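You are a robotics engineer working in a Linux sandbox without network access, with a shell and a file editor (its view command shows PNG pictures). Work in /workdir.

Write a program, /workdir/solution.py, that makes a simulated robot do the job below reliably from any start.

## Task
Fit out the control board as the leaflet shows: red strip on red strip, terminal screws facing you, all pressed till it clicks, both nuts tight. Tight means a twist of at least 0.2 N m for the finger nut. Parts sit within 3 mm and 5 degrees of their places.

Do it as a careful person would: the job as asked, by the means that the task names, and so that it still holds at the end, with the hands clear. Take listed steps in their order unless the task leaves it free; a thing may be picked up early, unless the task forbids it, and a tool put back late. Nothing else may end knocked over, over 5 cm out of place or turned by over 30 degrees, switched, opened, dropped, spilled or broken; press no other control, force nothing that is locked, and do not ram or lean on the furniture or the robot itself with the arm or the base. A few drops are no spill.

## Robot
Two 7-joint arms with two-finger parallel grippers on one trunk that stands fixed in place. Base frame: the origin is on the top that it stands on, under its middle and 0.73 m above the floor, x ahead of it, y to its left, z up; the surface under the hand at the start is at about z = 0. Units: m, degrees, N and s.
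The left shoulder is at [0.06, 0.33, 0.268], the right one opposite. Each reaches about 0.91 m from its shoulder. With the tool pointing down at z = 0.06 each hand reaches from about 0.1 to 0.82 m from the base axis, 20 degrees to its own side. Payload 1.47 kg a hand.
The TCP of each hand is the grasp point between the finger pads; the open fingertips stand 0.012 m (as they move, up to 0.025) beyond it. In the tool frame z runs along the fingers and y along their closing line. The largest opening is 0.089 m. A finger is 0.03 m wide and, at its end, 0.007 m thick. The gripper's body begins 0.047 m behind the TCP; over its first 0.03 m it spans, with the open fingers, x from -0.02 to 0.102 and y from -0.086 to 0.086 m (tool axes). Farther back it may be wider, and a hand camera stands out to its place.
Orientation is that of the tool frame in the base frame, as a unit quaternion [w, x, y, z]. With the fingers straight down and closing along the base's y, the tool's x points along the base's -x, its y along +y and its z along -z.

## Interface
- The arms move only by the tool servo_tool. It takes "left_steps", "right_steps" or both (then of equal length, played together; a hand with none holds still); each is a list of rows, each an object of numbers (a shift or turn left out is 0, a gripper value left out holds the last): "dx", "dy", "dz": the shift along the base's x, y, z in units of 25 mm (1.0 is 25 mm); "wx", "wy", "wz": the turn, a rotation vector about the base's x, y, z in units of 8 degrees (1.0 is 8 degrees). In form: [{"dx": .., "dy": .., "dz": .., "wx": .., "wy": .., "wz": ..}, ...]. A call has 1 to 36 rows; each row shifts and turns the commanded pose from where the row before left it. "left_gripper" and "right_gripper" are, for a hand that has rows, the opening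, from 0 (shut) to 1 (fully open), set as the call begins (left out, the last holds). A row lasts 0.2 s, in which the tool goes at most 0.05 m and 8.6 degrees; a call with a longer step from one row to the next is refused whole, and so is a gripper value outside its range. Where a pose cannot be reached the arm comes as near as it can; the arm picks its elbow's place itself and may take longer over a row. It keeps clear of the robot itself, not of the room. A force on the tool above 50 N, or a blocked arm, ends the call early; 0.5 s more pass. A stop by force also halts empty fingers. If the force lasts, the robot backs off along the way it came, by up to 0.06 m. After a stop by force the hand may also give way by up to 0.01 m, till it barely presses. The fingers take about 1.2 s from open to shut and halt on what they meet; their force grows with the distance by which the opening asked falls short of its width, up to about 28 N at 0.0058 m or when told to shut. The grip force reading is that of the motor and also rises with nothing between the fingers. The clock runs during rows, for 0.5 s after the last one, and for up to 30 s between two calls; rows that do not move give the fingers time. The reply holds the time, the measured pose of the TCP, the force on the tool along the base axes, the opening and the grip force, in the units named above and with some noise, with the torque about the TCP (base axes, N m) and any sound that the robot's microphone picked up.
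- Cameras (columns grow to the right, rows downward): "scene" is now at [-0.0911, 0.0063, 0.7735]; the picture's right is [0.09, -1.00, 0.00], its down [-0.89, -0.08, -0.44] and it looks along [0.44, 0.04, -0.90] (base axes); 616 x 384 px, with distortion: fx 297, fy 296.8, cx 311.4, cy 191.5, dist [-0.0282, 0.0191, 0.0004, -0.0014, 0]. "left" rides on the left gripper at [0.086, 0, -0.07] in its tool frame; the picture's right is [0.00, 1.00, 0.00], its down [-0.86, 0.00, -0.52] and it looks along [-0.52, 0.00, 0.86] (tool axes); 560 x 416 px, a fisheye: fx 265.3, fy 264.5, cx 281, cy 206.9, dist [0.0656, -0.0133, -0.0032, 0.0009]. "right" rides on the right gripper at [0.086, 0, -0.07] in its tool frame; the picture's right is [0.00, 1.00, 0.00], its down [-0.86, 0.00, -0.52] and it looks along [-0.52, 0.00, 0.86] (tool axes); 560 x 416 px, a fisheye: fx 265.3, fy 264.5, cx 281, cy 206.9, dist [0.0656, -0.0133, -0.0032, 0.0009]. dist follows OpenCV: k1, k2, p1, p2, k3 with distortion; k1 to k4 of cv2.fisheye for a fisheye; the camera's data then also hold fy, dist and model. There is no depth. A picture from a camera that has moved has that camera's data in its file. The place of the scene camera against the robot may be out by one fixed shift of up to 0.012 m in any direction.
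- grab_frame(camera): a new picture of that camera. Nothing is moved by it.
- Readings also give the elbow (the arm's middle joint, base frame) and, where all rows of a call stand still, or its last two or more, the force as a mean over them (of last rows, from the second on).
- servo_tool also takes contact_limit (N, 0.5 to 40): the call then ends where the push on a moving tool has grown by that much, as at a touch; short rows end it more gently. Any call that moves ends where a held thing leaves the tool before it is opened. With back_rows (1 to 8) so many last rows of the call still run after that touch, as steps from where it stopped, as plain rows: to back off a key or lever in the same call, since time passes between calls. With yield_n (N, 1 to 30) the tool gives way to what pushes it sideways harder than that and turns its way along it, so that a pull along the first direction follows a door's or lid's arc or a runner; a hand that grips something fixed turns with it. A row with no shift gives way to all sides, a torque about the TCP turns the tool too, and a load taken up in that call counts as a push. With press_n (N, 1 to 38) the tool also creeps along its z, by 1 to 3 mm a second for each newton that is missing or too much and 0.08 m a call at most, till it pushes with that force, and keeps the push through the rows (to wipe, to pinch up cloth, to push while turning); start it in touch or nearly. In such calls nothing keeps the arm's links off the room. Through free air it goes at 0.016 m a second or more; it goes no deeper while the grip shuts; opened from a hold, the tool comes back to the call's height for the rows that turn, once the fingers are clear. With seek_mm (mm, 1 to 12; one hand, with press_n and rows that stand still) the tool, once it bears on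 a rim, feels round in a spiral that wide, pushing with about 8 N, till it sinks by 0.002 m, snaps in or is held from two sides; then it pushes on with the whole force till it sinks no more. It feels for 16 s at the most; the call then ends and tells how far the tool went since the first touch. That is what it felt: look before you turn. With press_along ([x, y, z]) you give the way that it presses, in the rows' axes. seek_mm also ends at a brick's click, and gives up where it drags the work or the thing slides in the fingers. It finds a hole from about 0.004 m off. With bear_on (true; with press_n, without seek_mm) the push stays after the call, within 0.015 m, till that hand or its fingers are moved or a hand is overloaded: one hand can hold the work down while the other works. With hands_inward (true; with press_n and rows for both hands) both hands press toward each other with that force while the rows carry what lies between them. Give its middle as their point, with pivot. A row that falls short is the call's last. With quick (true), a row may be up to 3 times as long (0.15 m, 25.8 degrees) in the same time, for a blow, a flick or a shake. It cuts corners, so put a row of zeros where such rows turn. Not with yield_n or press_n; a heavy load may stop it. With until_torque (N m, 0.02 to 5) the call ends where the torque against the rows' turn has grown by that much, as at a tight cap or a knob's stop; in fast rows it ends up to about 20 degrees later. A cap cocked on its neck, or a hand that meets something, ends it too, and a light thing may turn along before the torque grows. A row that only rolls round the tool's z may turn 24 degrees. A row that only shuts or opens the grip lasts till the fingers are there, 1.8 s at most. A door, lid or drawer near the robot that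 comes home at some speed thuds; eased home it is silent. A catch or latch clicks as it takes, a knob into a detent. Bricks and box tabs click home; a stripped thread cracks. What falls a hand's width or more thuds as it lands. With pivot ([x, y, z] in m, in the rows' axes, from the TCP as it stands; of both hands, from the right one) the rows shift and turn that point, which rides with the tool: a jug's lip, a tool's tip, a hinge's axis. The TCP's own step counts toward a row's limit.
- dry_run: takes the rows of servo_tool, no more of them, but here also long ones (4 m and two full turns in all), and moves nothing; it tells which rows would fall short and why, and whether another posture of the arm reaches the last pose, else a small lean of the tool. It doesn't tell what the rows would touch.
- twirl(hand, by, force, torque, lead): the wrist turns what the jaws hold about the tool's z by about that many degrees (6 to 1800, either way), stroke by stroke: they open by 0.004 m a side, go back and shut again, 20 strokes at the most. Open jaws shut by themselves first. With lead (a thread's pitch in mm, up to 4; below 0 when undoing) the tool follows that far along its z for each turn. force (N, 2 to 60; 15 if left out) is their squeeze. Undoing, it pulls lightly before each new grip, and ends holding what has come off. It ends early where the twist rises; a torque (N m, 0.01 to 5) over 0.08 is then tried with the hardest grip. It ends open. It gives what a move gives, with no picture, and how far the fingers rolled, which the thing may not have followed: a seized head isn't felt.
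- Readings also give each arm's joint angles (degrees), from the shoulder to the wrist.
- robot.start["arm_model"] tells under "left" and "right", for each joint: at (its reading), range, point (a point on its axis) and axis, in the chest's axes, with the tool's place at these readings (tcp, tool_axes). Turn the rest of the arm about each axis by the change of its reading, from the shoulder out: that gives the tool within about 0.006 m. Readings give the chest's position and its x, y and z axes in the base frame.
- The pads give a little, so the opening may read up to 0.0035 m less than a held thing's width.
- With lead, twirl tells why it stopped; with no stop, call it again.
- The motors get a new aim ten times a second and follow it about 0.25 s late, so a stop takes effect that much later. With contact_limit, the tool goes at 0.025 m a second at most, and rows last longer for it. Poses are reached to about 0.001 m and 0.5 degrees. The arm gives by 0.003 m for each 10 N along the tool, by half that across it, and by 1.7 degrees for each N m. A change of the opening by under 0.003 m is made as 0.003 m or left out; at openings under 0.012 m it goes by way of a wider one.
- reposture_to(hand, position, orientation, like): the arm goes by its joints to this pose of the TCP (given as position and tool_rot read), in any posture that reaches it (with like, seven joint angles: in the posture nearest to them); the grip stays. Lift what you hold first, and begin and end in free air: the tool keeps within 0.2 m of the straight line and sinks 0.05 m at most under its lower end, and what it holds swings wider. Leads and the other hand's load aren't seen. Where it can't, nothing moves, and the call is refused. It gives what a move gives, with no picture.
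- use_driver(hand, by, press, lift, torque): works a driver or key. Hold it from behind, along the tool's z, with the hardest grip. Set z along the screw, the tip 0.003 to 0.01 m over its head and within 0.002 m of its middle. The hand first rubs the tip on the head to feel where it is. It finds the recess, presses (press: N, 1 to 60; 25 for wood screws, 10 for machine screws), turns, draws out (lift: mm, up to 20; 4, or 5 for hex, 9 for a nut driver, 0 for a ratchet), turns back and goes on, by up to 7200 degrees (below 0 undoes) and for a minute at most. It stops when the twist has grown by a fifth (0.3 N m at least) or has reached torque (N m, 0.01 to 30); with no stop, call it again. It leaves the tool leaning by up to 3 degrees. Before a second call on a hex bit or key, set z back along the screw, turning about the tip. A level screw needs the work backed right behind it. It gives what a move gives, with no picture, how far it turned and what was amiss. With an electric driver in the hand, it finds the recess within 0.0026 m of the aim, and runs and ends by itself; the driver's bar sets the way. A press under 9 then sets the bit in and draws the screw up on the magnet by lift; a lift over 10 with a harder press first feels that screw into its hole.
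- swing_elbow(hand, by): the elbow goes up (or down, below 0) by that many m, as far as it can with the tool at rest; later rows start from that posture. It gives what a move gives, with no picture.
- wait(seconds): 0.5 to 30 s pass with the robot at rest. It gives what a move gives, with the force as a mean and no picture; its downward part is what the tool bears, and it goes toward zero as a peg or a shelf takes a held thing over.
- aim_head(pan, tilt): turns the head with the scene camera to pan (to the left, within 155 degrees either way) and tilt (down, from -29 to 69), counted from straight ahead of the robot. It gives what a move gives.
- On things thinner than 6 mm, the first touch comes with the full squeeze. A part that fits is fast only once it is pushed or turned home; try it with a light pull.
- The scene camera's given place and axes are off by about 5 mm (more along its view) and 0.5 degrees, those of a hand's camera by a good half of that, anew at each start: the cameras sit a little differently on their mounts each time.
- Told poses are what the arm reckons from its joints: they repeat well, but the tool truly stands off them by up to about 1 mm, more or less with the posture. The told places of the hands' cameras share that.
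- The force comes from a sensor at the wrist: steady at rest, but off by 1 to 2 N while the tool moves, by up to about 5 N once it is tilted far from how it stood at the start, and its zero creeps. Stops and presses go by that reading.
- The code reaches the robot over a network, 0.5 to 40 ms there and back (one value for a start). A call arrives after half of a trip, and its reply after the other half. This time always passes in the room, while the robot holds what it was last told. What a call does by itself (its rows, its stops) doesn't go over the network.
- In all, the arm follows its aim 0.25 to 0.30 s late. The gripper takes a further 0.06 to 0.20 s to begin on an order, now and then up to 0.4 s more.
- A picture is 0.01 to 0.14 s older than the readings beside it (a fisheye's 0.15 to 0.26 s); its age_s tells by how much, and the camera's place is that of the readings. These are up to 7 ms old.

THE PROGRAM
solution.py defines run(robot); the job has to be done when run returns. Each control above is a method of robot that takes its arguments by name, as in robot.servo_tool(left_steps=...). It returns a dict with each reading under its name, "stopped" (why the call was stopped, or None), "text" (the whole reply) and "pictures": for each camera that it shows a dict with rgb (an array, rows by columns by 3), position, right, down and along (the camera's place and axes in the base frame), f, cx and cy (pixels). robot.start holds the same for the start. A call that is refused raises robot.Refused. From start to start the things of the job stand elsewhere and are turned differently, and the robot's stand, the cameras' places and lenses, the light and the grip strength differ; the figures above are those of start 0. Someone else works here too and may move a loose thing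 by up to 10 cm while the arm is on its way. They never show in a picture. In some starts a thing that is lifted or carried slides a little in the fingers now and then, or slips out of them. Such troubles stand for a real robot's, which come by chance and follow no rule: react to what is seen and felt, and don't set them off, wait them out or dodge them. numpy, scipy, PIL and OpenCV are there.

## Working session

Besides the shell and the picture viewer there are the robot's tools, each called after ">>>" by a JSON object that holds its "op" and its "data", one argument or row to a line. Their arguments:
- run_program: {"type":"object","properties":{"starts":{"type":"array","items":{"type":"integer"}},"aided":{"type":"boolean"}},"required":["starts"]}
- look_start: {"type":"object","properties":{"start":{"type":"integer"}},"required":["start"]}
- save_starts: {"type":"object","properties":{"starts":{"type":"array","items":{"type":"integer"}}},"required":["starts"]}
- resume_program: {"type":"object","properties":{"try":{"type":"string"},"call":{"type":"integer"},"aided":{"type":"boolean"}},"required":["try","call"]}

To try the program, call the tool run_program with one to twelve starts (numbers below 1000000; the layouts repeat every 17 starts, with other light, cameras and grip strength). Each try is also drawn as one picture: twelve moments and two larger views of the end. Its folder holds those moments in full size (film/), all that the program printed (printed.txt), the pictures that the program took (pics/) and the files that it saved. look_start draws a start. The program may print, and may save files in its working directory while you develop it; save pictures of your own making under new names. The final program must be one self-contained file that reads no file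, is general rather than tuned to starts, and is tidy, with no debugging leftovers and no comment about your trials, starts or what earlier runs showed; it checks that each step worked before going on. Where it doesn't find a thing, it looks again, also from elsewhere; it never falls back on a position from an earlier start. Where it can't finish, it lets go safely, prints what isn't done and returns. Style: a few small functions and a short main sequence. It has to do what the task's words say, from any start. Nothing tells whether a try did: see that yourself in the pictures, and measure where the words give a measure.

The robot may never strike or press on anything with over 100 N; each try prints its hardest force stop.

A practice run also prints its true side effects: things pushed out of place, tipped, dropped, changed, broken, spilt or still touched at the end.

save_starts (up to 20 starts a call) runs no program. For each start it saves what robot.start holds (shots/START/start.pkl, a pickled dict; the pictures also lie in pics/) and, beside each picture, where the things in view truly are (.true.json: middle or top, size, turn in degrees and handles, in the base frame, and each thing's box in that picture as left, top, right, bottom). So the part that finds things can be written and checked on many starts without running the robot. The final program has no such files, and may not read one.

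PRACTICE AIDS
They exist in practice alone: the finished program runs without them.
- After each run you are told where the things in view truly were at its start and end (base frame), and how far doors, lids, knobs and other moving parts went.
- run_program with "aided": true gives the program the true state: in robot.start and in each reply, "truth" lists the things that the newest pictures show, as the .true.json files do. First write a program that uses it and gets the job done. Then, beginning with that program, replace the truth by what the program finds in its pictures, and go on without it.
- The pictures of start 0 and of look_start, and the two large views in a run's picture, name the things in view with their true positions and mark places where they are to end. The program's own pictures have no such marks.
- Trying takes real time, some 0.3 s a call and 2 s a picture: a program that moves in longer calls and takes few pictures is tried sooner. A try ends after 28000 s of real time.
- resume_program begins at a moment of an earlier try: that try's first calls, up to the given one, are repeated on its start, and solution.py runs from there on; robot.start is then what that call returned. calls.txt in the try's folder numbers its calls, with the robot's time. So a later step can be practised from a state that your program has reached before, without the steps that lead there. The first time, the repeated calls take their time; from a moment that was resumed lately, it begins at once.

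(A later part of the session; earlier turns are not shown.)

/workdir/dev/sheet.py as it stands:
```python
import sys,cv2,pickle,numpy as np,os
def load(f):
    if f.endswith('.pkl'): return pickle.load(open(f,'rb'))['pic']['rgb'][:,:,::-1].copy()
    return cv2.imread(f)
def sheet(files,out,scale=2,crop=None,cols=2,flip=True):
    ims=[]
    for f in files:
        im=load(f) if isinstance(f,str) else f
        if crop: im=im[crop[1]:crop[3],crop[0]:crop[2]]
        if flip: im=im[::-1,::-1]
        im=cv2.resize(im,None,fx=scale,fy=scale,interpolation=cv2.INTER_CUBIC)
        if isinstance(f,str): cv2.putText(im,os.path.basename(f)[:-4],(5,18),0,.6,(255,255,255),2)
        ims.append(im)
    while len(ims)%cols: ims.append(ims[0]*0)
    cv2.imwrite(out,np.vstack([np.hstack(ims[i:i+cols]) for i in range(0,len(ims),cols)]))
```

```bash
cd /workdir; head -60 runs/007_start0/printed.txt | cut -c1-220; python -c "
exec(open('dev/sheet.py').read())
import os
f=[f'runs/007_start0/{p}_{n}.pkl' for p in ('drv','fuse','term') for n in ('pick3','hoA','hoB0','hoB1','hoB2','hoB3','hoB4','hoB5','hoB6','hoB7','hoB9','held')]
f=[x if os.path.exists(x) else np.zeros((416,560,3),np.uint8) for x in f]
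sheet(f,'v/a.png',scale=2,crop=(201,175,361,325),cols=6,flip=False)
"
```

```text
reposture left [-27. -42.   0. 141.  -0.  82.  -7.] [-26. -42.  -0. 141.  -0.  82.  -6.] 3.9 1.9
reposture right [-27. -42.   0. 141.   0.  82.  -7.] [-27. -42.   0. 141.   0.  82.  -7.] 3.4 2.1
swing left [  25.   26.    0.  114.    9.   45. -132.] [ -17.   35.   45.  114.  -24.   47. -108.] [   0.   28.   26.  114.   -8.   45. -119.] [-0.043 -0.095  0.022] [-0.022 -0.05   0.006] 1.2
swing right [ 49.  -7.   0. 157. -18.  38. 132.] [-23. -27.  78. 156.  25.  39. 100.] [ -5. -13.  56. 157.   0.  36. 119.] [ 0.102 -0.083  0.03 ] [ 0.043 -0.035  0.005] 1.2
swing right [ 52. -20.   0. 168. -17.  38. 132.] [ 12. -27.  48. 168.  16.  38. 109.] [ 30. -22.  26. 169.  -2.  37. 121.] [ 0.078 -0.055  0.017] [ 0.037 -0.026  0.004] 1.2
{'name': 'blue motor driver', 'centre': [0.23, -0.149, 0.007], 'size': [0.015, 0.02, 0.023], 'yaw': 114.0, 'tilt': 102, 'foot_top_z': [-0.003, 0.017]}
swing right [ 39. -23.   0. 178.  19.  23. -85.] [ 92. -62. -82. 172. -74.  56. -26.] [ 57. -25. -29. 178. -10.  23. -67.] [-0.113  0.211  0.145] [-0.028  0.04   0.005] 1.8
None [-0.0003 -0.0001 -0.0001] [ 0.1  0.7 -0.3]
0.0204 27.7 [ 0.1  0.8 -0.4]
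0.0204
None [ 0.     -0.0002 -0.0008]
B 0.01 28.0 [ 2.4 -4.5  1.7] [-0.9  1.8  0.7]
0.01
swing right [-27. -42.   0. 149.   0.  73.  -7.] [  1. -46. -22. 148. -16.  76.  10.] [-12. -43. -12. 149.  -8.  74.   2.] [0.035 0.094 0.013] [0.02  0.048 0.003] 1.1
STOP stopped in row 3 (left hand): the force on the tool changed by as much as was asked; the commanded pose now lies on the row's line, as far along as the tool got
short left [ 0.3   -0.2    0.015] 0.0228 0.0
touch stopped in row 3 (left hand): the force on the tool changed by as much as was asked; the commanded pose now lies on the row's line, as far along as the tool got [ 0.3009 -0.2001  0.0378] [ 0.2 -0.3  0.8] 0.02482005
swing left [-27. -42.   0. 149.  -0.  73.  -7.] [ 31. -60. -40. 146. -34.  87.  30.] [-10. -44. -13. 149.  -9.  74.   3.] [ 0.042 -0.222  0.072] [ 0.023 -0.053  0.005] 1.4
{'name': 'twenty amp fuse', 'centre': [0.219, -0.092, 0.002], 'size': [0.005, 0.019, 0.019], 'yaw': -130.0, 'tilt': 88, 'foot_top_z': [-0.001, 0.005]}
swing left [  65.   20.    0.  125.   10.   39. -133.] [  20.   28.   45.  125.  -21.   41. -111.] [  36.   23.   28.  126.   -7.   39. -121.] [-0.084 -0.042  0.016] [-0.047 -0.023  0.005] 1.1
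None [ 0.0006  0.0002 -0.0002] [ 0.   0.3 -0.4]
0.0185 27.9 [-0.1  0.3  0.1]
0.0185
None [-0.0003  0.0003  0.0002]
B 0.0052 26.3 [ 0.3  2.3 -1.1] [-0.2 -0.4  1. ]
0.0052
swing left [-27. -42.   0. 149.  -0.  73.  -7.] [  0. -46. -21. 148. -15.  76.   9.] [-13. -43. -11. 149.  -7.  74.   1.] [ 0.034 -0.092  0.013] [ 0.019 -0.044  0.003] 1.0
STOP stopped in row 3 (right hand): the force on the tool changed by as much as was asked; the commanded pose now lies on the row's line, as far along as the tool got
short right [ 0.27  -0.12   0.015] 0.0225 0.0
touch stopped in row 3 (right hand): the force on the tool changed by as much as was asked; the commanded pose now lies on the row's line, as far along as the tool got [ 0.2695 -0.1201  0.0375] [0.1 0.  1. ] 0.0245949434
swing right [-27. -42.   0. 149.   0.  73.  -7.] [ -3. -45. -18. 149. -13.  75.   7.] [-13. -43. -11. 149.  -8.  74.   1.] [0.029 0.076 0.009] [0.018 0.043 0.003] 1.0
{'name': 'terminal block', 'centre': [0.191, 0.008, 0.006], 'size': [0.015, 0.012, 0.021], 'yaw': 132.0, 'tilt': 90, 'foot_top_z': [0.0, 0.012]}
swing left [ 70.  -2.   0. 153.  -0.  29. -68.] [-27.  24.  92. 151. -41.  38. -38.] [-35.   9. 102. 153. -19.  30. -54.] [-0.113 -0.043  0.026] [-0.046 -0.017  0.004] 1.1
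None [-0.0001 -0.0003 -0.    ] [0.  0.  0.1]
0.0152 27.9 [0.  0.1 0.1]
0.0152
None [-0.0003 -0.0004 -0.0001]
B 0.0126 27.9 [ 0.1 -0.3 -0.5] [1.  2.3 0.6]
0.0126
swing left [-27. -42.   0. 149.  -0.  73.  -7.] [-73. -54.  34. 147.  27.  82. -35.] [-44. -44.  14. 149.  10.  74. -17.] [-0.11   0.138  0.042] [-0.032  0.054  0.005] 1.2
STOP stopped in row 7 (right hand): the held thing left the tool; the commanded pose is now the measured one
short right [0.22 0.1  0.1 ] 0.0941 111.2
STOP stopped in row 5 (right hand): the force on the tool changed by as much as was asked; the commanded pose now lies on the row's line, as far along as the tool got
short right [0.22  0.1   0.015] 0.011 0.2
touch stopped in row 5 (right hand): the force on the tool changed by as much as was asked; the commanded pose now lies on the row's line, as far along as the tool got [0.2219 0.0982 0.0257] [ 0.2 -0.6  1.6] 0.0242303815
524.6584544181824
```

View /workdir/v/a.png

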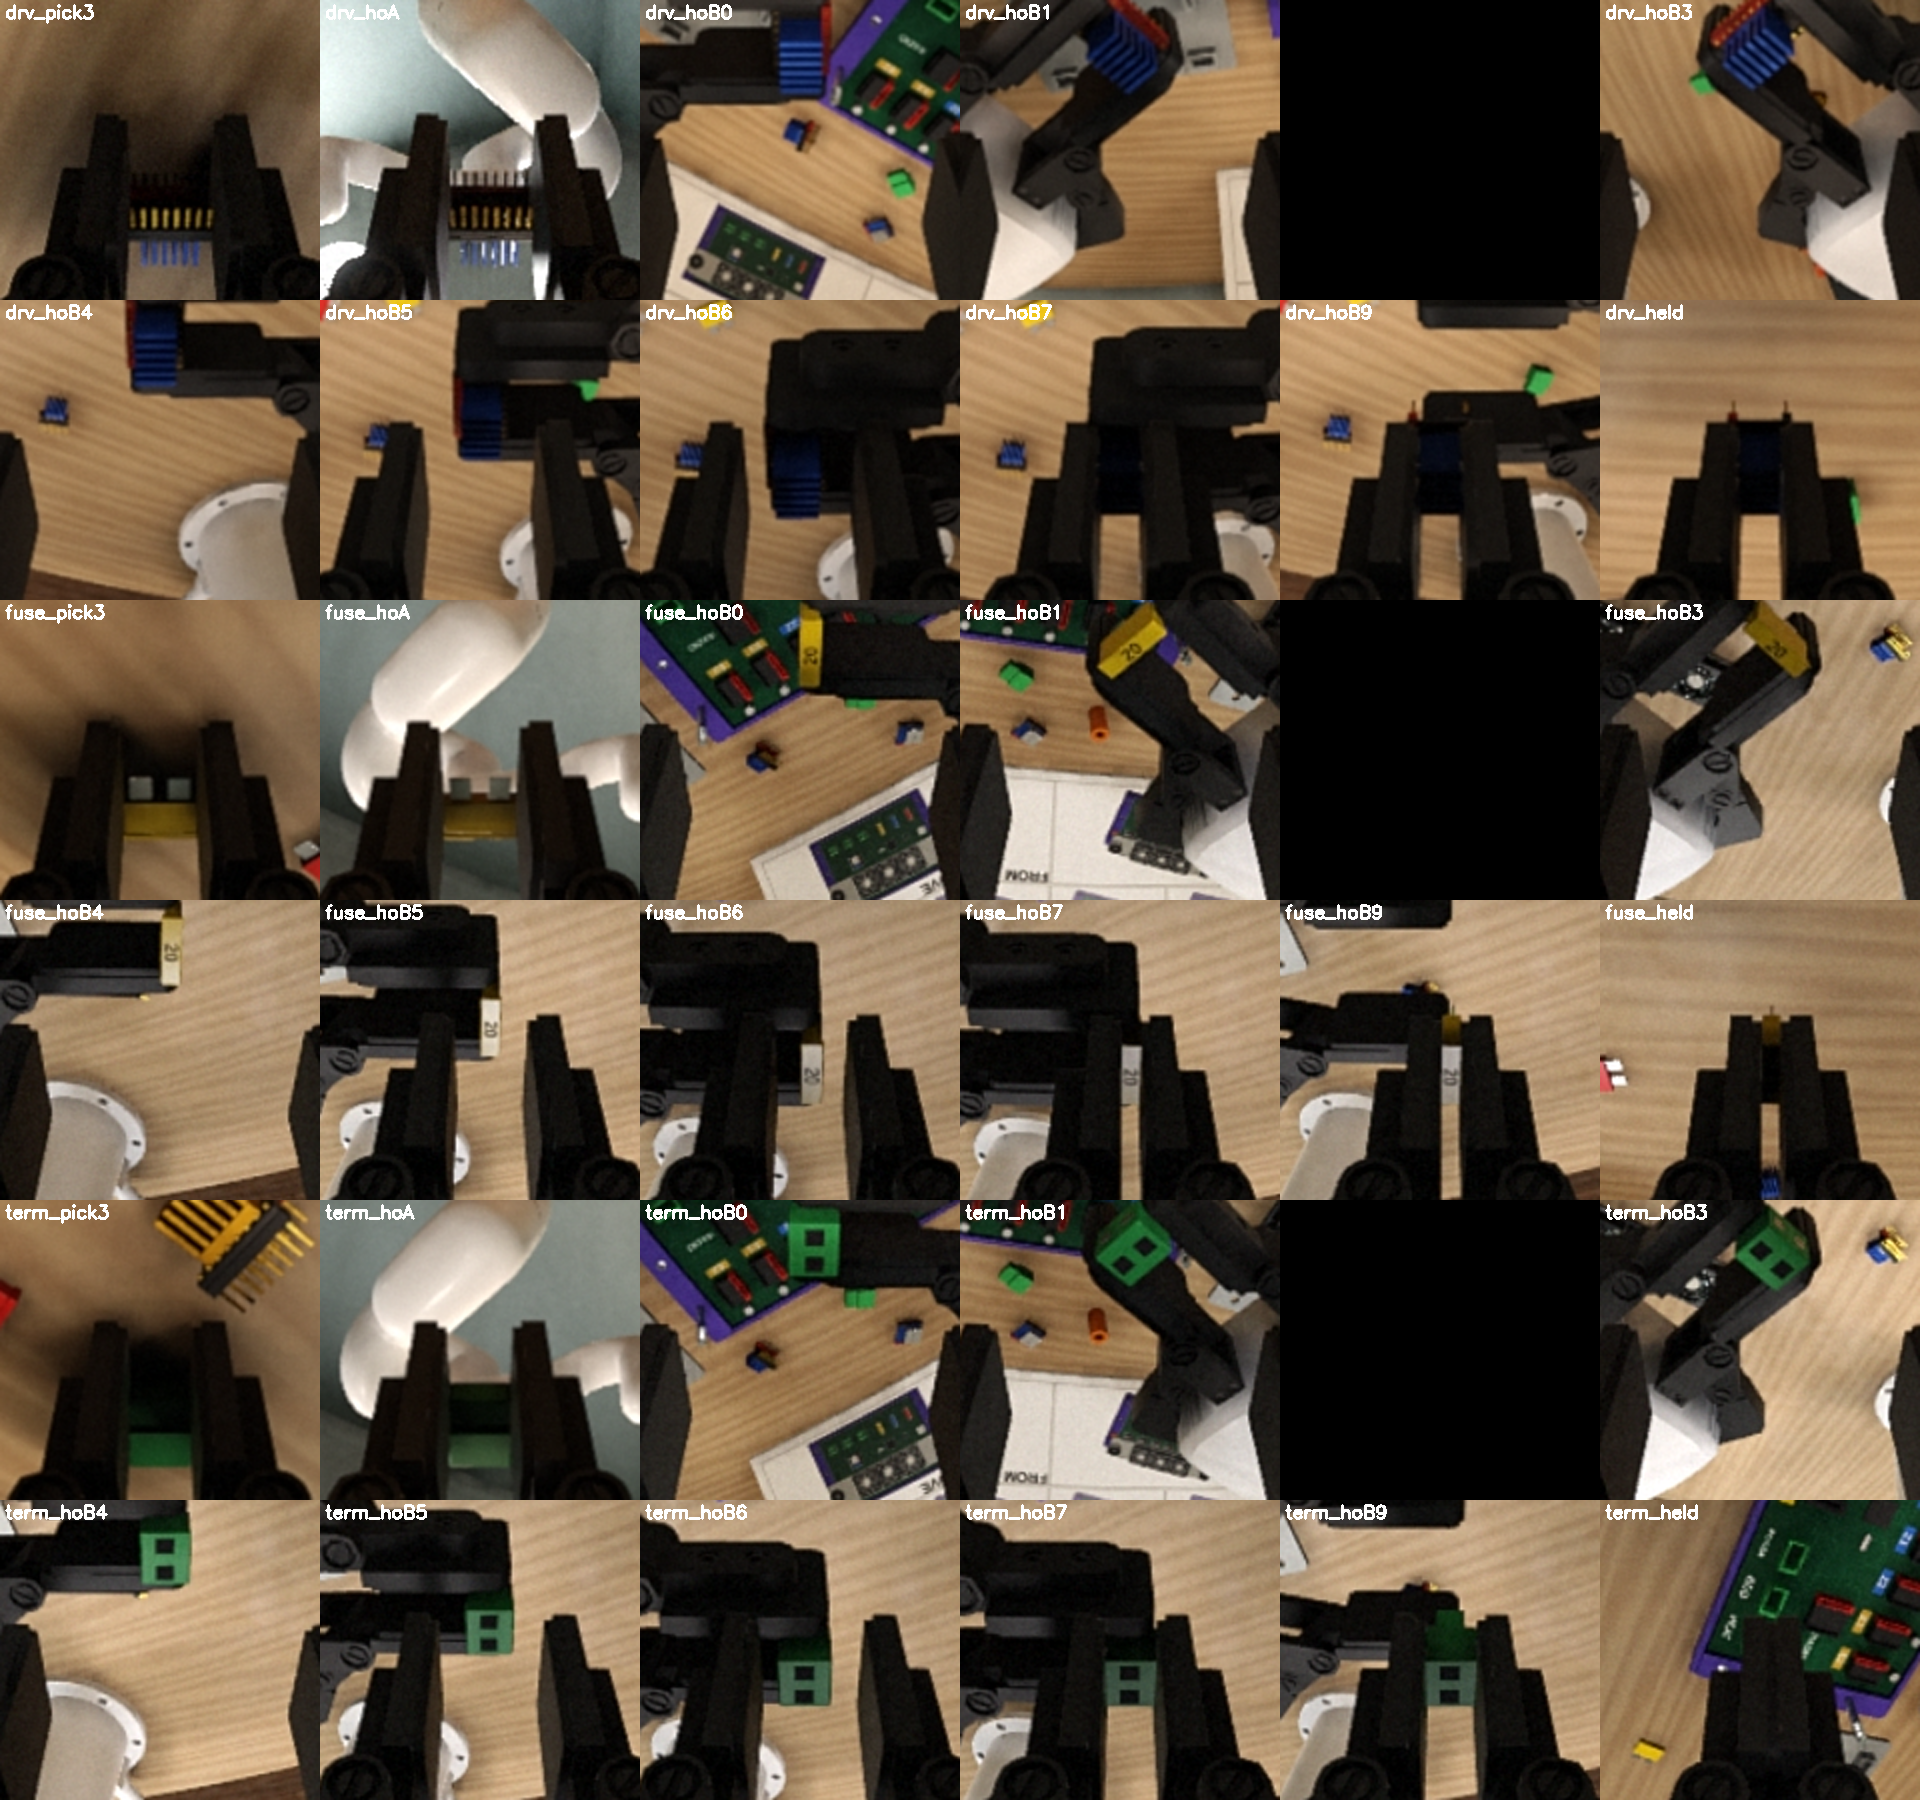

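```bash
cd /workdir; python -c "
exec(open('dev/sheet.py').read())
import os
f=[f'runs/007_start0/{p}_hoA3{n}.pkl' for p in ('drv','fuse','term') for n in range(5)]
sheet(f,'v/a.png',scale=3,crop=(221,195,341,295),cols=5,flip=True)
f=[f'runs/007_start0/term_hoB{n}.pkl' for n in (1,3)]
sheet(f,'v/b1.png',scale=6,crop=(231,150,341,230),cols=2,flip=False)
f=[f'runs/007_start0/{p}_{n}.pkl' for p in ('radio','pillar','drvup','stud') for n in (-120,-40,40,120)]
f=[x if os.path.exists(x) else np.zeros((416,560,3),np.uint8) for x in f]
sheet(f,'v/c.png',scale=3.6,crop=(226,165,336,265),cols=4,flip=True)
"
```

```text
(no output)
```

View /workdir/v/a.png

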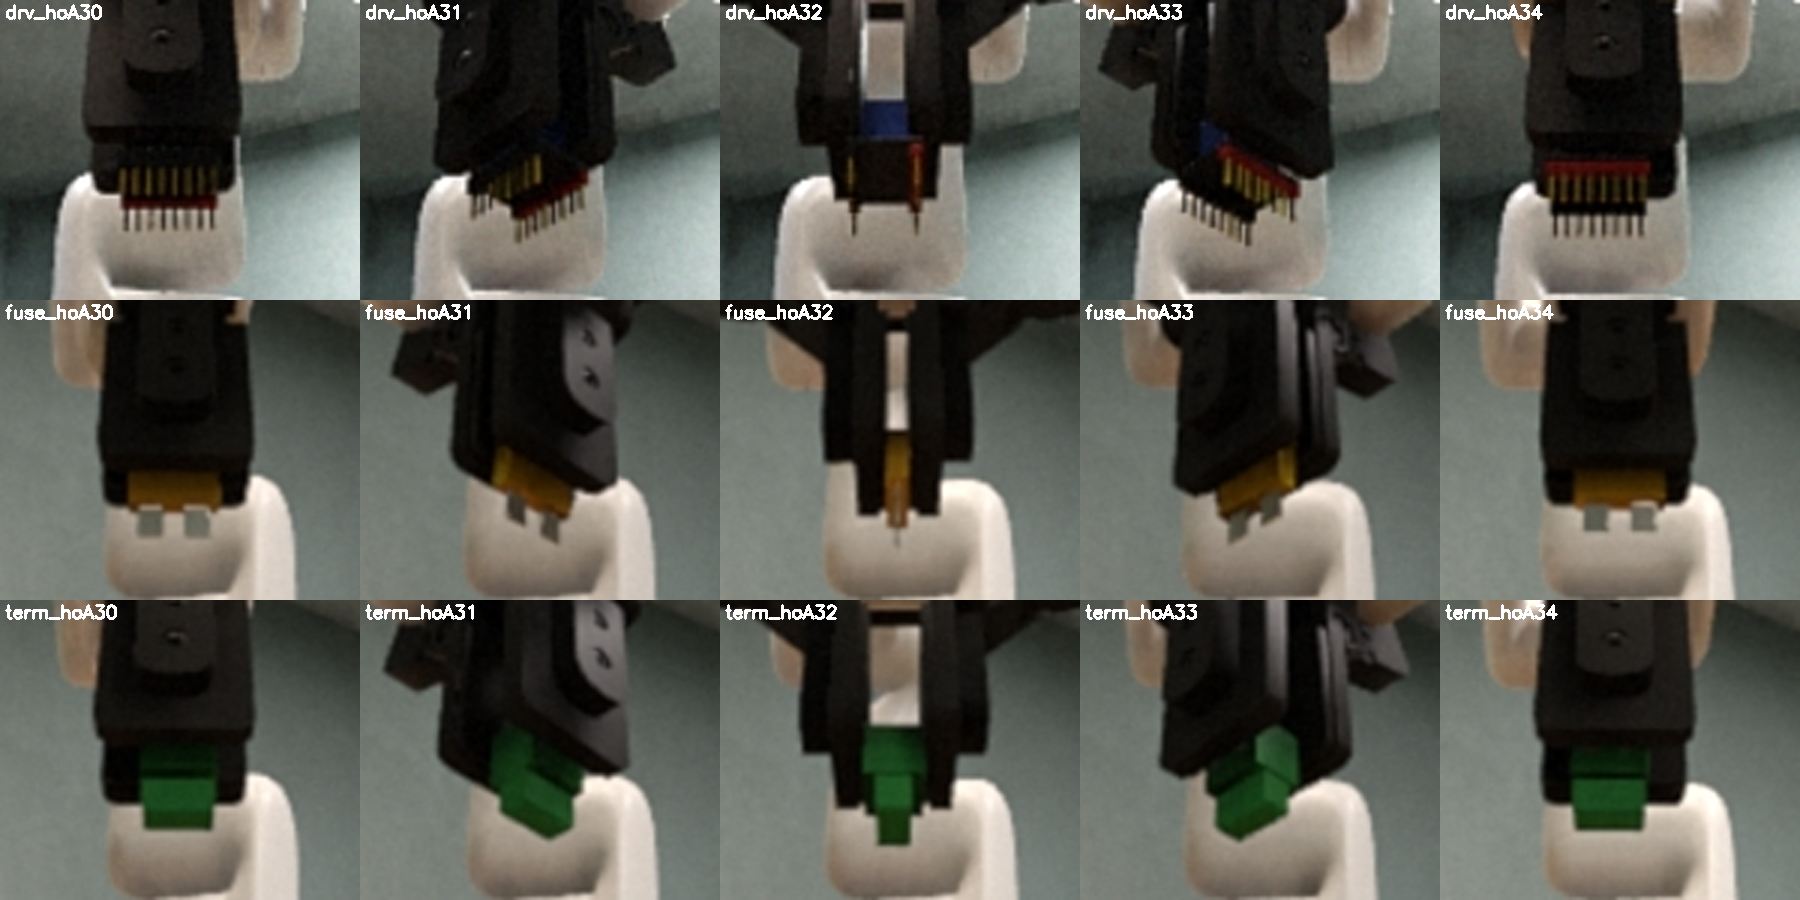

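View /workdir/v/c.png

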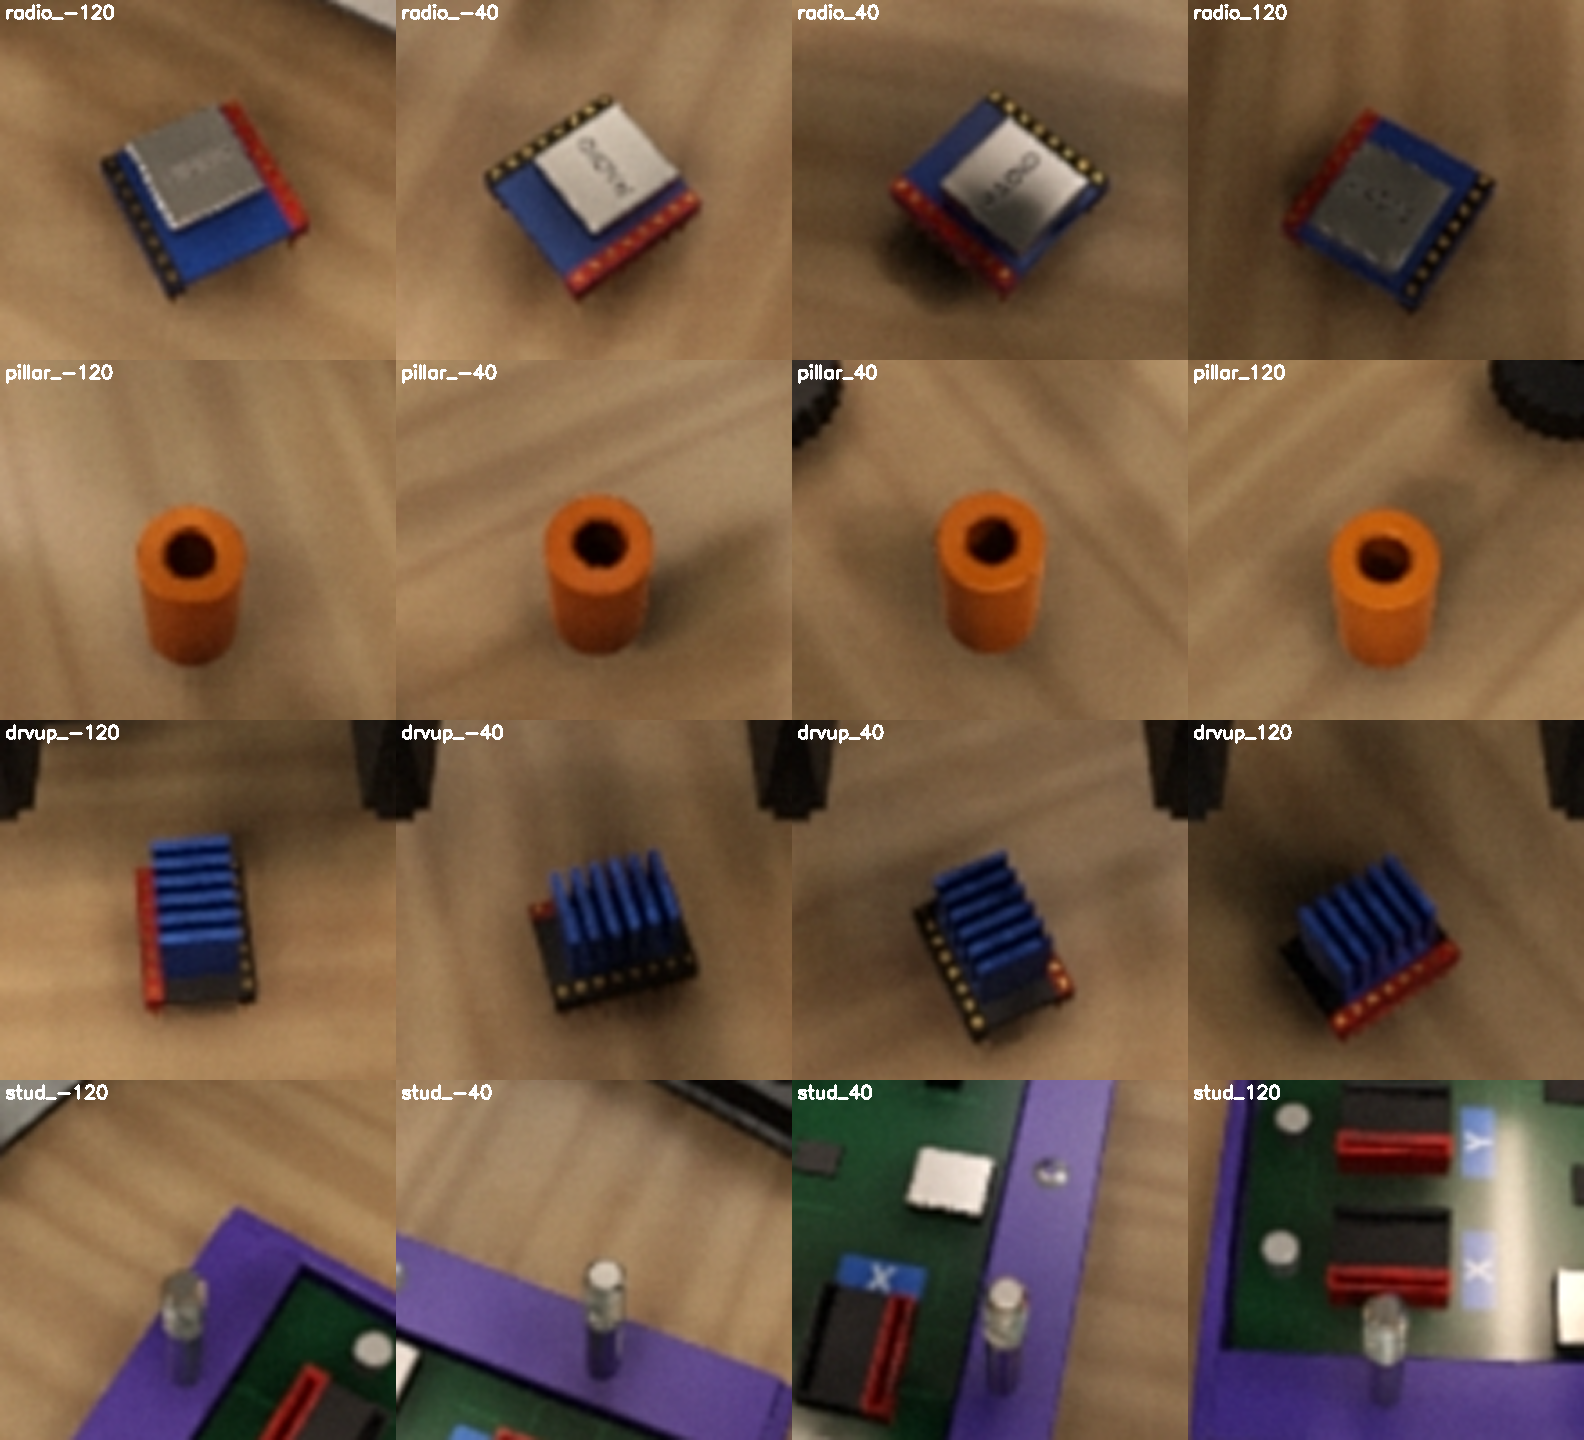

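```bash
cd /workdir; python -c "
exec(open('dev/sheet.py').read())
import os
f=[f'runs/007_start0/{p}_{n}.pkl' for p in ('nut','bridgeA') for n in (-120,-40,40,120)]
f=[x if os.path.exists(x) else np.zeros((416,560,3),np.uint8) for x in f]
sheet(f,'v/c.png',scale=1.9,crop=(161,100,401,310),cols=4,flip=True)
a=cv2.imread('v/c.png');b=cv2.imread('v/b1.png');b=cv2.copyMakeBorder(b,0,0,0,a.shape[1]-b.shape[1],0);cv2.imwrite('v/c.png',np.vstack([a,b]))
"
```

```text
(no output)
```

View /workdir/v/c.png

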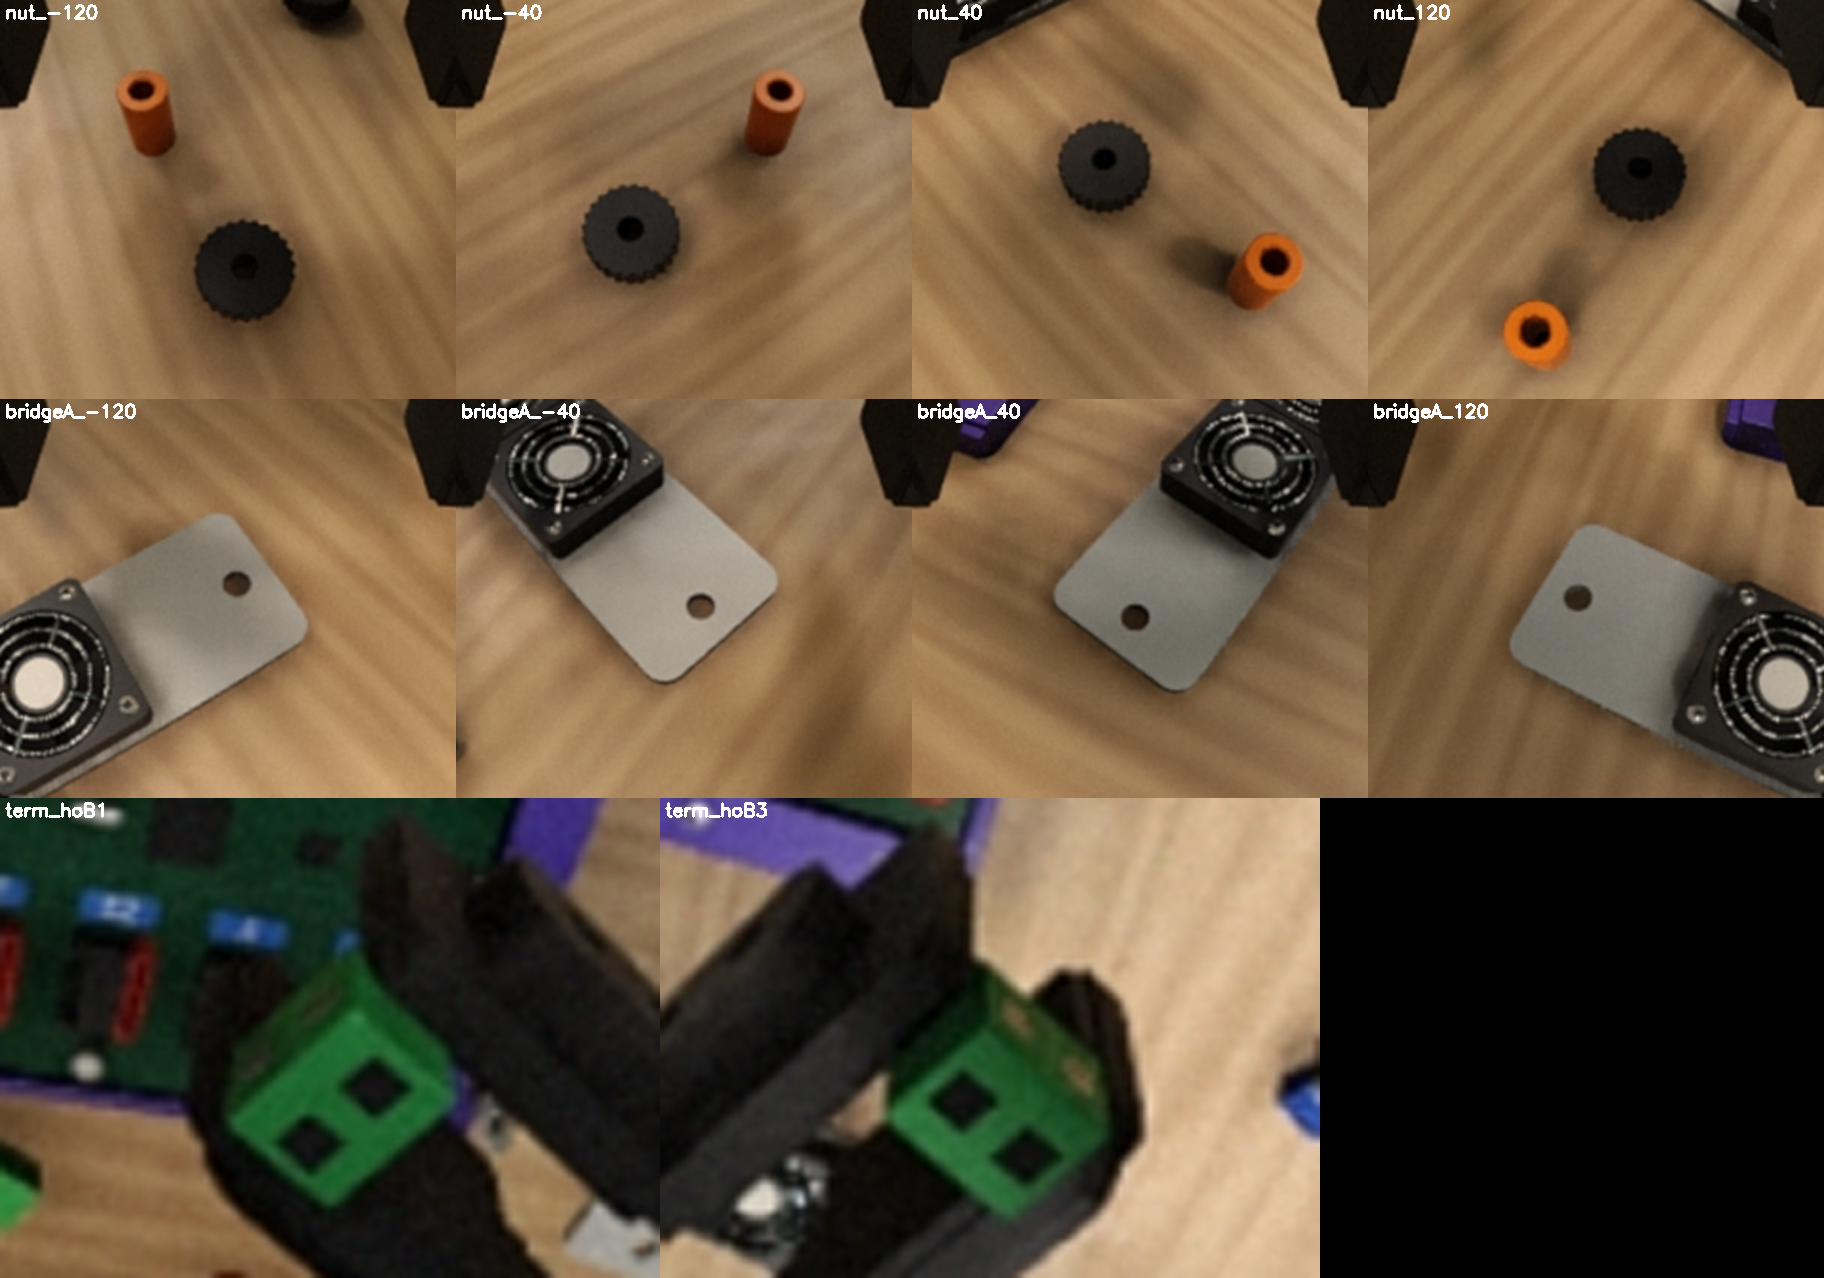

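```bash
mkdir -p /workdir/dev/src; cd /workdir/dev; cat > src/a_geom.py <<'EOF'
import itertools
import math
from dataclasses import dataclass, field

import cv2
import numpy as np
from scipy.spatial.transform import Rotation

MM = 0.001
X, Y, Z = np.eye(3)
inv, norm = np.linalg.inv, np.linalg.norm


# ---------------------------------------------------------------- poses (4 x 4 matrices)

def pose(axes=np.eye(3), place=(0, 0, 0)):
    matrix = np.eye(4)
    matrix[:3, :3], matrix[:3, 3] = axes, place
    return matrix


def shift(x=0.0, y=0.0, z=0.0):
    return pose(place=(x, y, z))


def turn(axis, degrees):
    return pose(Rotation.from_rotvec(np.radians(degrees) * axis).as_matrix())


def nudge(six):
    """Pose from a shift (mm) and a rotation vector (degrees)."""
    return pose(Rotation.from_rotvec(np.radians(six[3:])).as_matrix(), np.asarray(six[:3]) * MM)


def offset(start, end):
    """Shift (mm) and rotation vector (degrees) from one pose to another, in the first one's axes."""
    step = inv(start) @ end
    return np.r_[step[:3, 3] / MM, np.degrees(Rotation.from_matrix(step[:3, :3]).as_rotvec())]


def carry(matrix, points):
    return np.asarray(points) @ matrix[:3, :3].T + matrix[:3, 3]


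def unit(vector):
    return vector / norm(vector, axis=-1, keepdims=True)


def bearing(vector):
    return math.degrees(math.atan2(vector[1], vector[0]))


def wrap(degrees):
    return (degrees + 180) % 360 - 180


def pointing_down(place, camera_side, pitch=0):
    """Tool pose with the fingers down and the camera toward a bearing; a pitch raises the camera."""
    return shift(*place) @ turn(Z, camera_side + 180) @ turn(Y, 180 + pitch)


# ---------------------------------------------------------------- solid models (sizes in mm)

@dataclass
class Solid:
    """A convex body: its corners, and its faces as rows of outward normal and minus distance."""
    material: str
    corners: np.ndarray
    planes: np.ndarray

    def moved(self, matrix):
        return Solid(self.material, carry(matrix, self.corners), self.planes @ inv(matrix))


def prism(material, outline, low, high):
    outline = np.asarray(outline, float) * MM
    normals = unit(np.cross(np.c_[np.roll(outline, -1, 0) - outline, 0 * outline[:, 0]], Z))
    sides = np.c_[normals, -(normals[:, :2] * outline).sum(1)]
    corners = np.array([[x, y, z * MM] for z in (low, high) for x, y in outline])
    return Solid(material, corners, np.vstack([sides, [0, 0, 1, -high * MM], [0, 0, -1, low * MM]]))


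def box(material, length, width, low, high, x=0, y=0):
    outline = np.array([[-1, -1], [1, -1], [1, 1], [-1, 1]]) * [length / 2, width / 2]
    return prism(material, outline + [x, y], low, high)


def rod(material, diameter, low, high, x=0, y=0, sides=16):
    angles = np.arange(sides) * 2 * np.pi / sides
    return prism(material, np.c_[np.cos(angles), np.sin(angles)] * diameter / 2 + [x, y], low, high)


def walls(material, length, width, wall, low, high, x=0, y=0):
    """The four walls round a rectangular pocket, by their outer size."""
    return ([box(material, length, wall, low, high, x, y + side * (width - wall) / 2) for side in (-1, 1)]
            + [box(material, wall, width, low, high, x + side * (length - wall) / 2, y) for side in (-1, 1)])


class Shape:
    """Solids in one frame. Faces of one material that look the same way share a tint."""

    def __init__(self, solids):
        self.solids = solids
        self.corners = np.vstack([solid.corners for solid in solids])
        self.middle = (self.corners.min(0) + self.corners.max(0)) / 2
        self.radius = norm(self.corners - self.middle, axis=1).max()
        index = {}
        self.tints = [np.array([index.setdefault((solid.material, *np.round(plane[:3] * 0.9)), len(index))
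                                for plane in solid.planes]) for solid in solids]
        self.materials = [key[0] for key in index]
EOF
cat > src/c_view.py <<'EOF'


# ---------------------------------------------------------------- pictures and model fitting

class View:
    """A picture with its camera (x to the right, y down, z ahead) and the things that block it."""

    def __init__(self, picture, camera, blockers=()):
        self.rgb, self.camera, self.blockers = picture['rgb'], camera, list(blockers)
        self.focal = np.array([picture['f'], picture['fy']])
        self.centre = np.array([picture['cx'], picture['cy']])
        self.fisheye, self.dist = picture['model'] == 'fisheye', picture['dist']

    def pixels(self, points):
        x, y, z = np.moveaxis(carry(inv(self.camera), points), -1, 0)
        aside = np.hypot(x, y) + 1e-9
        ray = np.arctan2(aside, z) if self.fisheye else np.minimum(aside / np.maximum(z, 1e-6), 1.5)
        bent = ray * np.polyval([*self.dist[:4 if self.fisheye else 2][::-1], 1], ray * ray)
        return np.stack([x, y], -1) * (bent / aside)[..., None] * self.focal + self.centre

    def sample(self, points):
        """The colours at a grid of points, and where the picture holds them."""
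        pixels = self.pixels(points).astype(np.float32)
        height, width = self.rgb.shape[:2]
        inside = ((pixels > 2) & (pixels < [width - 3, PALM_ROW if self.fisheye else height - 3])).all(-1)
        if self.fisheye:
            inside &= norm(pixels - self.centre, axis=-1) < LENS_CIRCLE
        return cv2.remap(self.rgb, pixels, None, cv2.INTER_CUBIC).astype(np.float32), inside


class Patch:
    """An undistorted square cut from a view, round a point."""

    def __init__(self, view, point, radius, most=300):
        self.view = view
        ahead = point - view.camera[:3, 3]
        right = unit(np.cross(view.camera[:3, 1], ahead))
        self.camera = pose(np.c_[right, np.cross(unit(ahead), right), unit(ahead)], view.camera[:3, 3])
        self.reach = min(radius / norm(ahead), 1.0)
        self.size = int(min(2 * self.reach * view.focal[0], most))
        self.pitch = 2 * self.reach * norm(ahead) / self.size / MM
        self.rgb, self.inside = view.sample(carry(self.camera, self.rays()))

    def ticks(self, fine=1):
        return (((np.arange(self.size * fine) + 0.5) / (self.size * fine) * 2 - 1) * self.reach).astype(np.float32)

    def rays(self):
        return np.dstack([*np.meshgrid(self.ticks(), self.ticks()), np.ones((self.size, self.size))])

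    def render(self, items, fine=1):
        """The tint (0 for none) and the inverse depth that (shape, pose) pairs give each pixel."""
        ticks = self.ticks(fine)
        tints, nearness = np.zeros((len(ticks),) * 2, np.int32), np.zeros((len(ticks),) * 2, np.float32)
        first = 1
        for shape, placed in items:
            ahead = inv(self.camera) @ placed
            back = inv(ahead)
            for solid, tint in zip(shape.solids, shape.tints):
                corners = carry(ahead, solid.corners)
                flat = corners[:, :2] / np.maximum(corners[:, 2:], 1e-4)
                (left, top), (right, bottom) = np.searchsorted(ticks, [flat.min(0), flat.max(0)])
                if left == right or top == bottom:
                    continue
                planes = solid.planes @ back
                front = planes[:, 3] > 0
                a, b, c = (planes[:, :3] / -(planes[:, 3:] + 1e-12)).T.astype(np.float32)[..., None, None]
                meet = (a * ticks[left:right] + c) + b * ticks[top:bottom, None]
                entries, window = meet[front], np.s_[top:bottom, left:right]
                entry = entries.min(0, initial=1e6)
                seen = (entry >= meet[~front].max(0)) & (entry > nearness[window]) & front.any()
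                if seen.any():
                    nearness[window][seen] = entry[seen]
                    tints[window][seen] = first + tint[front][entries[:, seen].argmin(0)]
            first += len(shape.materials)
        return tints, nearness


def blur(image, sigma):
    return cv2.GaussianBlur(image, (0, 0), sigma).reshape(image.shape)


def compare(patch, scenes, sigma):
    """Least-squares terms for the edges of the first scene; each further scene is one step of a variable."""
    fine, size = (1 if sigma > 2 else 2 if patch.size > 130 else 3), patch.size
    usable = patch.inside & ~patch.hidden

    def band(image, extra):
        soft = blur(image.astype(np.float32) * usable[..., None], math.hypot(sigma, extra))
        return (soft - blur(soft, 2 + 2 * sigma)).reshape(size * size, -1)

    tints = [patch.render(scene, fine)[0] for scene in scenes]
    used, index = np.unique(tints[0], return_inverse=True)
    cell = np.arange(size * fine) // fine
    cover = np.bincount(((cell[:, None] * size + cell) * len(used) + index).ravel(), minlength=size * size * len(used))
    basis, seen = band(cover.reshape(size, size, -1) / fine ** 2, LENS_BLUR), band(patch.rgb, 0)
    clear = cv2.erode(usable.astype(np.float32), np.ones((5, 5))).ravel()
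    weight = clear
    for _ in range(2):
        solve = np.linalg.solve(basis.T @ (basis * weight[:, None]) + 0.01 * np.eye(len(used)), basis.T * weight)
        colours = solve @ seen
        error = seen - basis @ colours
        misfit = (error ** 2).sum(1) / EDGE_NOISE ** 2
        weight = clear / (1 + misfit)
    palette = np.tile(np.median(colours, 0), (max(t.max() for t in tints) + 1, 1)).astype(np.float32)
    palette[used] = colours
    drawn = [band(cv2.resize(palette[t], (size, size), interpolation=cv2.INTER_AREA), LENS_BLUR) for t in tints]
    slopes = np.array([image - drawn[0] for image in drawn[1:]]).reshape(-1, size * size, 3)
    slopes = (slopes - basis @ (solve @ slopes)).reshape(-1, size * size * 3)
    weighted = slopes * np.repeat(weight, 3) / (EDGE_NOISE * 4 * sigma) ** 2
    gain = (clear * (np.log1p((seen ** 2).sum(1) / EDGE_NOISE ** 2) - np.log1p(misfit))).sum()
    return weighted @ slopes.T, weighted @ error.ravel(), gain


def fit(patches, scene, steps, leeway, sigmas=(2.5, 1.5, 1.0, 0.7, 0.7)):
    """Variables, starting from zero, at which scene(variables, patch) matches the edges in the patches."""
    steps, values = np.asarray(steps, float), np.zeros(len(steps))
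    for sigma in sigmas:
        moves = np.diag(steps * sigma) * (-1) ** (sigmas.index(sigma) + round(values.sum() * 1e4))
        terms = [compare(patch, [scene(values + move, patch) for move in (0 * steps, *moves)], sigma)
                 for patch in patches]
        curvature, slope, gain = (sum(term) for term in zip(*terms))
        prior = moves / np.asarray(leeway, float)
        values = values + moves @ np.linalg.solve(curvature + prior @ prior, slope - prior @ (values / leeway))
    return values, gain
EOF
cat > src/b0_const.py <<'EOF'
PALM_ROW, LENS_CIRCLE, LENS_BLUR, EDGE_NOISE = 358, 290, 0.75, 12.0
EOF
python - <<'EOF'
import cv2,numpy as np,json,glob
ims=[cv2.resize(cv2.imread(f'/workdir/shots/{s}/pics/000_right.png'),None,fx=.55,fy=.55,interpolation=cv2.INTER_AREA) for s in list(range(17))+[17]]
cv2.imwrite('/workdir/v/a.png',np.vstack([np.hstack(ims[i:i+6]) for i in (0,6,12)]))
for s in range(17):
    T={}
    for c in ('scene','left','right'):
        for t in json.load(open(f'/workdir/shots/{s}/pics/000_{c}.true.json'))['things']: T[tuple(t['centre'])]=t
    P=np.array(list(T)); names=[t['name'] for t in T.values()]
    ok=[i for i,n in enumerate(names) if 'bridge'!=n[-6:] and 'leaflet' not in n]
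    D=np.linalg.norm(P[ok,None,:2]-P[ok,:2],axis=-1)+np.eye(len(ok)); 
    print(s,len(T),np.sort(D.min(1))[:6:2].round(3),sorted({(n.split()[-1],t['tilt'],t['centre'][2]) for n,t in zip(names,T.values())}-{('driver',102,.007),('fuse',88,.002),('block',90,.006),('pillar',0,.013),('module',0,.007),('bridge',0,.007)}))
EOF
```

```text
0 16 [0.048 0.051 0.056] []
1 16 [0.046 0.059 0.064] [('fuse', 88, 0.006)]
2 16 [0.042 0.053 0.076] [('driver', 97, 0.007)]
3 16 [0.041 0.048 0.048] [('driver', 94, 0.008)]
4 16 [0.044 0.058 0.065] [('fuse', 88, 0.006)]
5 16 [0.044 0.046 0.052] []
6 16 [0.046 0.05  0.059] []
7 16 [0.035 0.06  0.064] []
8 16 [0.052 0.059 0.062] []
9 16 [0.045 0.054 0.059] [('block', 90, 0.01)]
10 16 [0.041 0.044 0.048] []
11 16 [0.062 0.064 0.069] []
12 16 [0.039 0.048 0.069] []
13 16 [0.038 0.054 0.059] [('block', 90, 0.01)]
14 16 [0.04  0.042 0.043] [('fuse', 96, 0.004)]
15 16 [0.052 0.073 0.082] [('driver', 95, 0.008), ('fuse', 88, 0.006)]
16 16 [0.053 0.068 0.075] []
```

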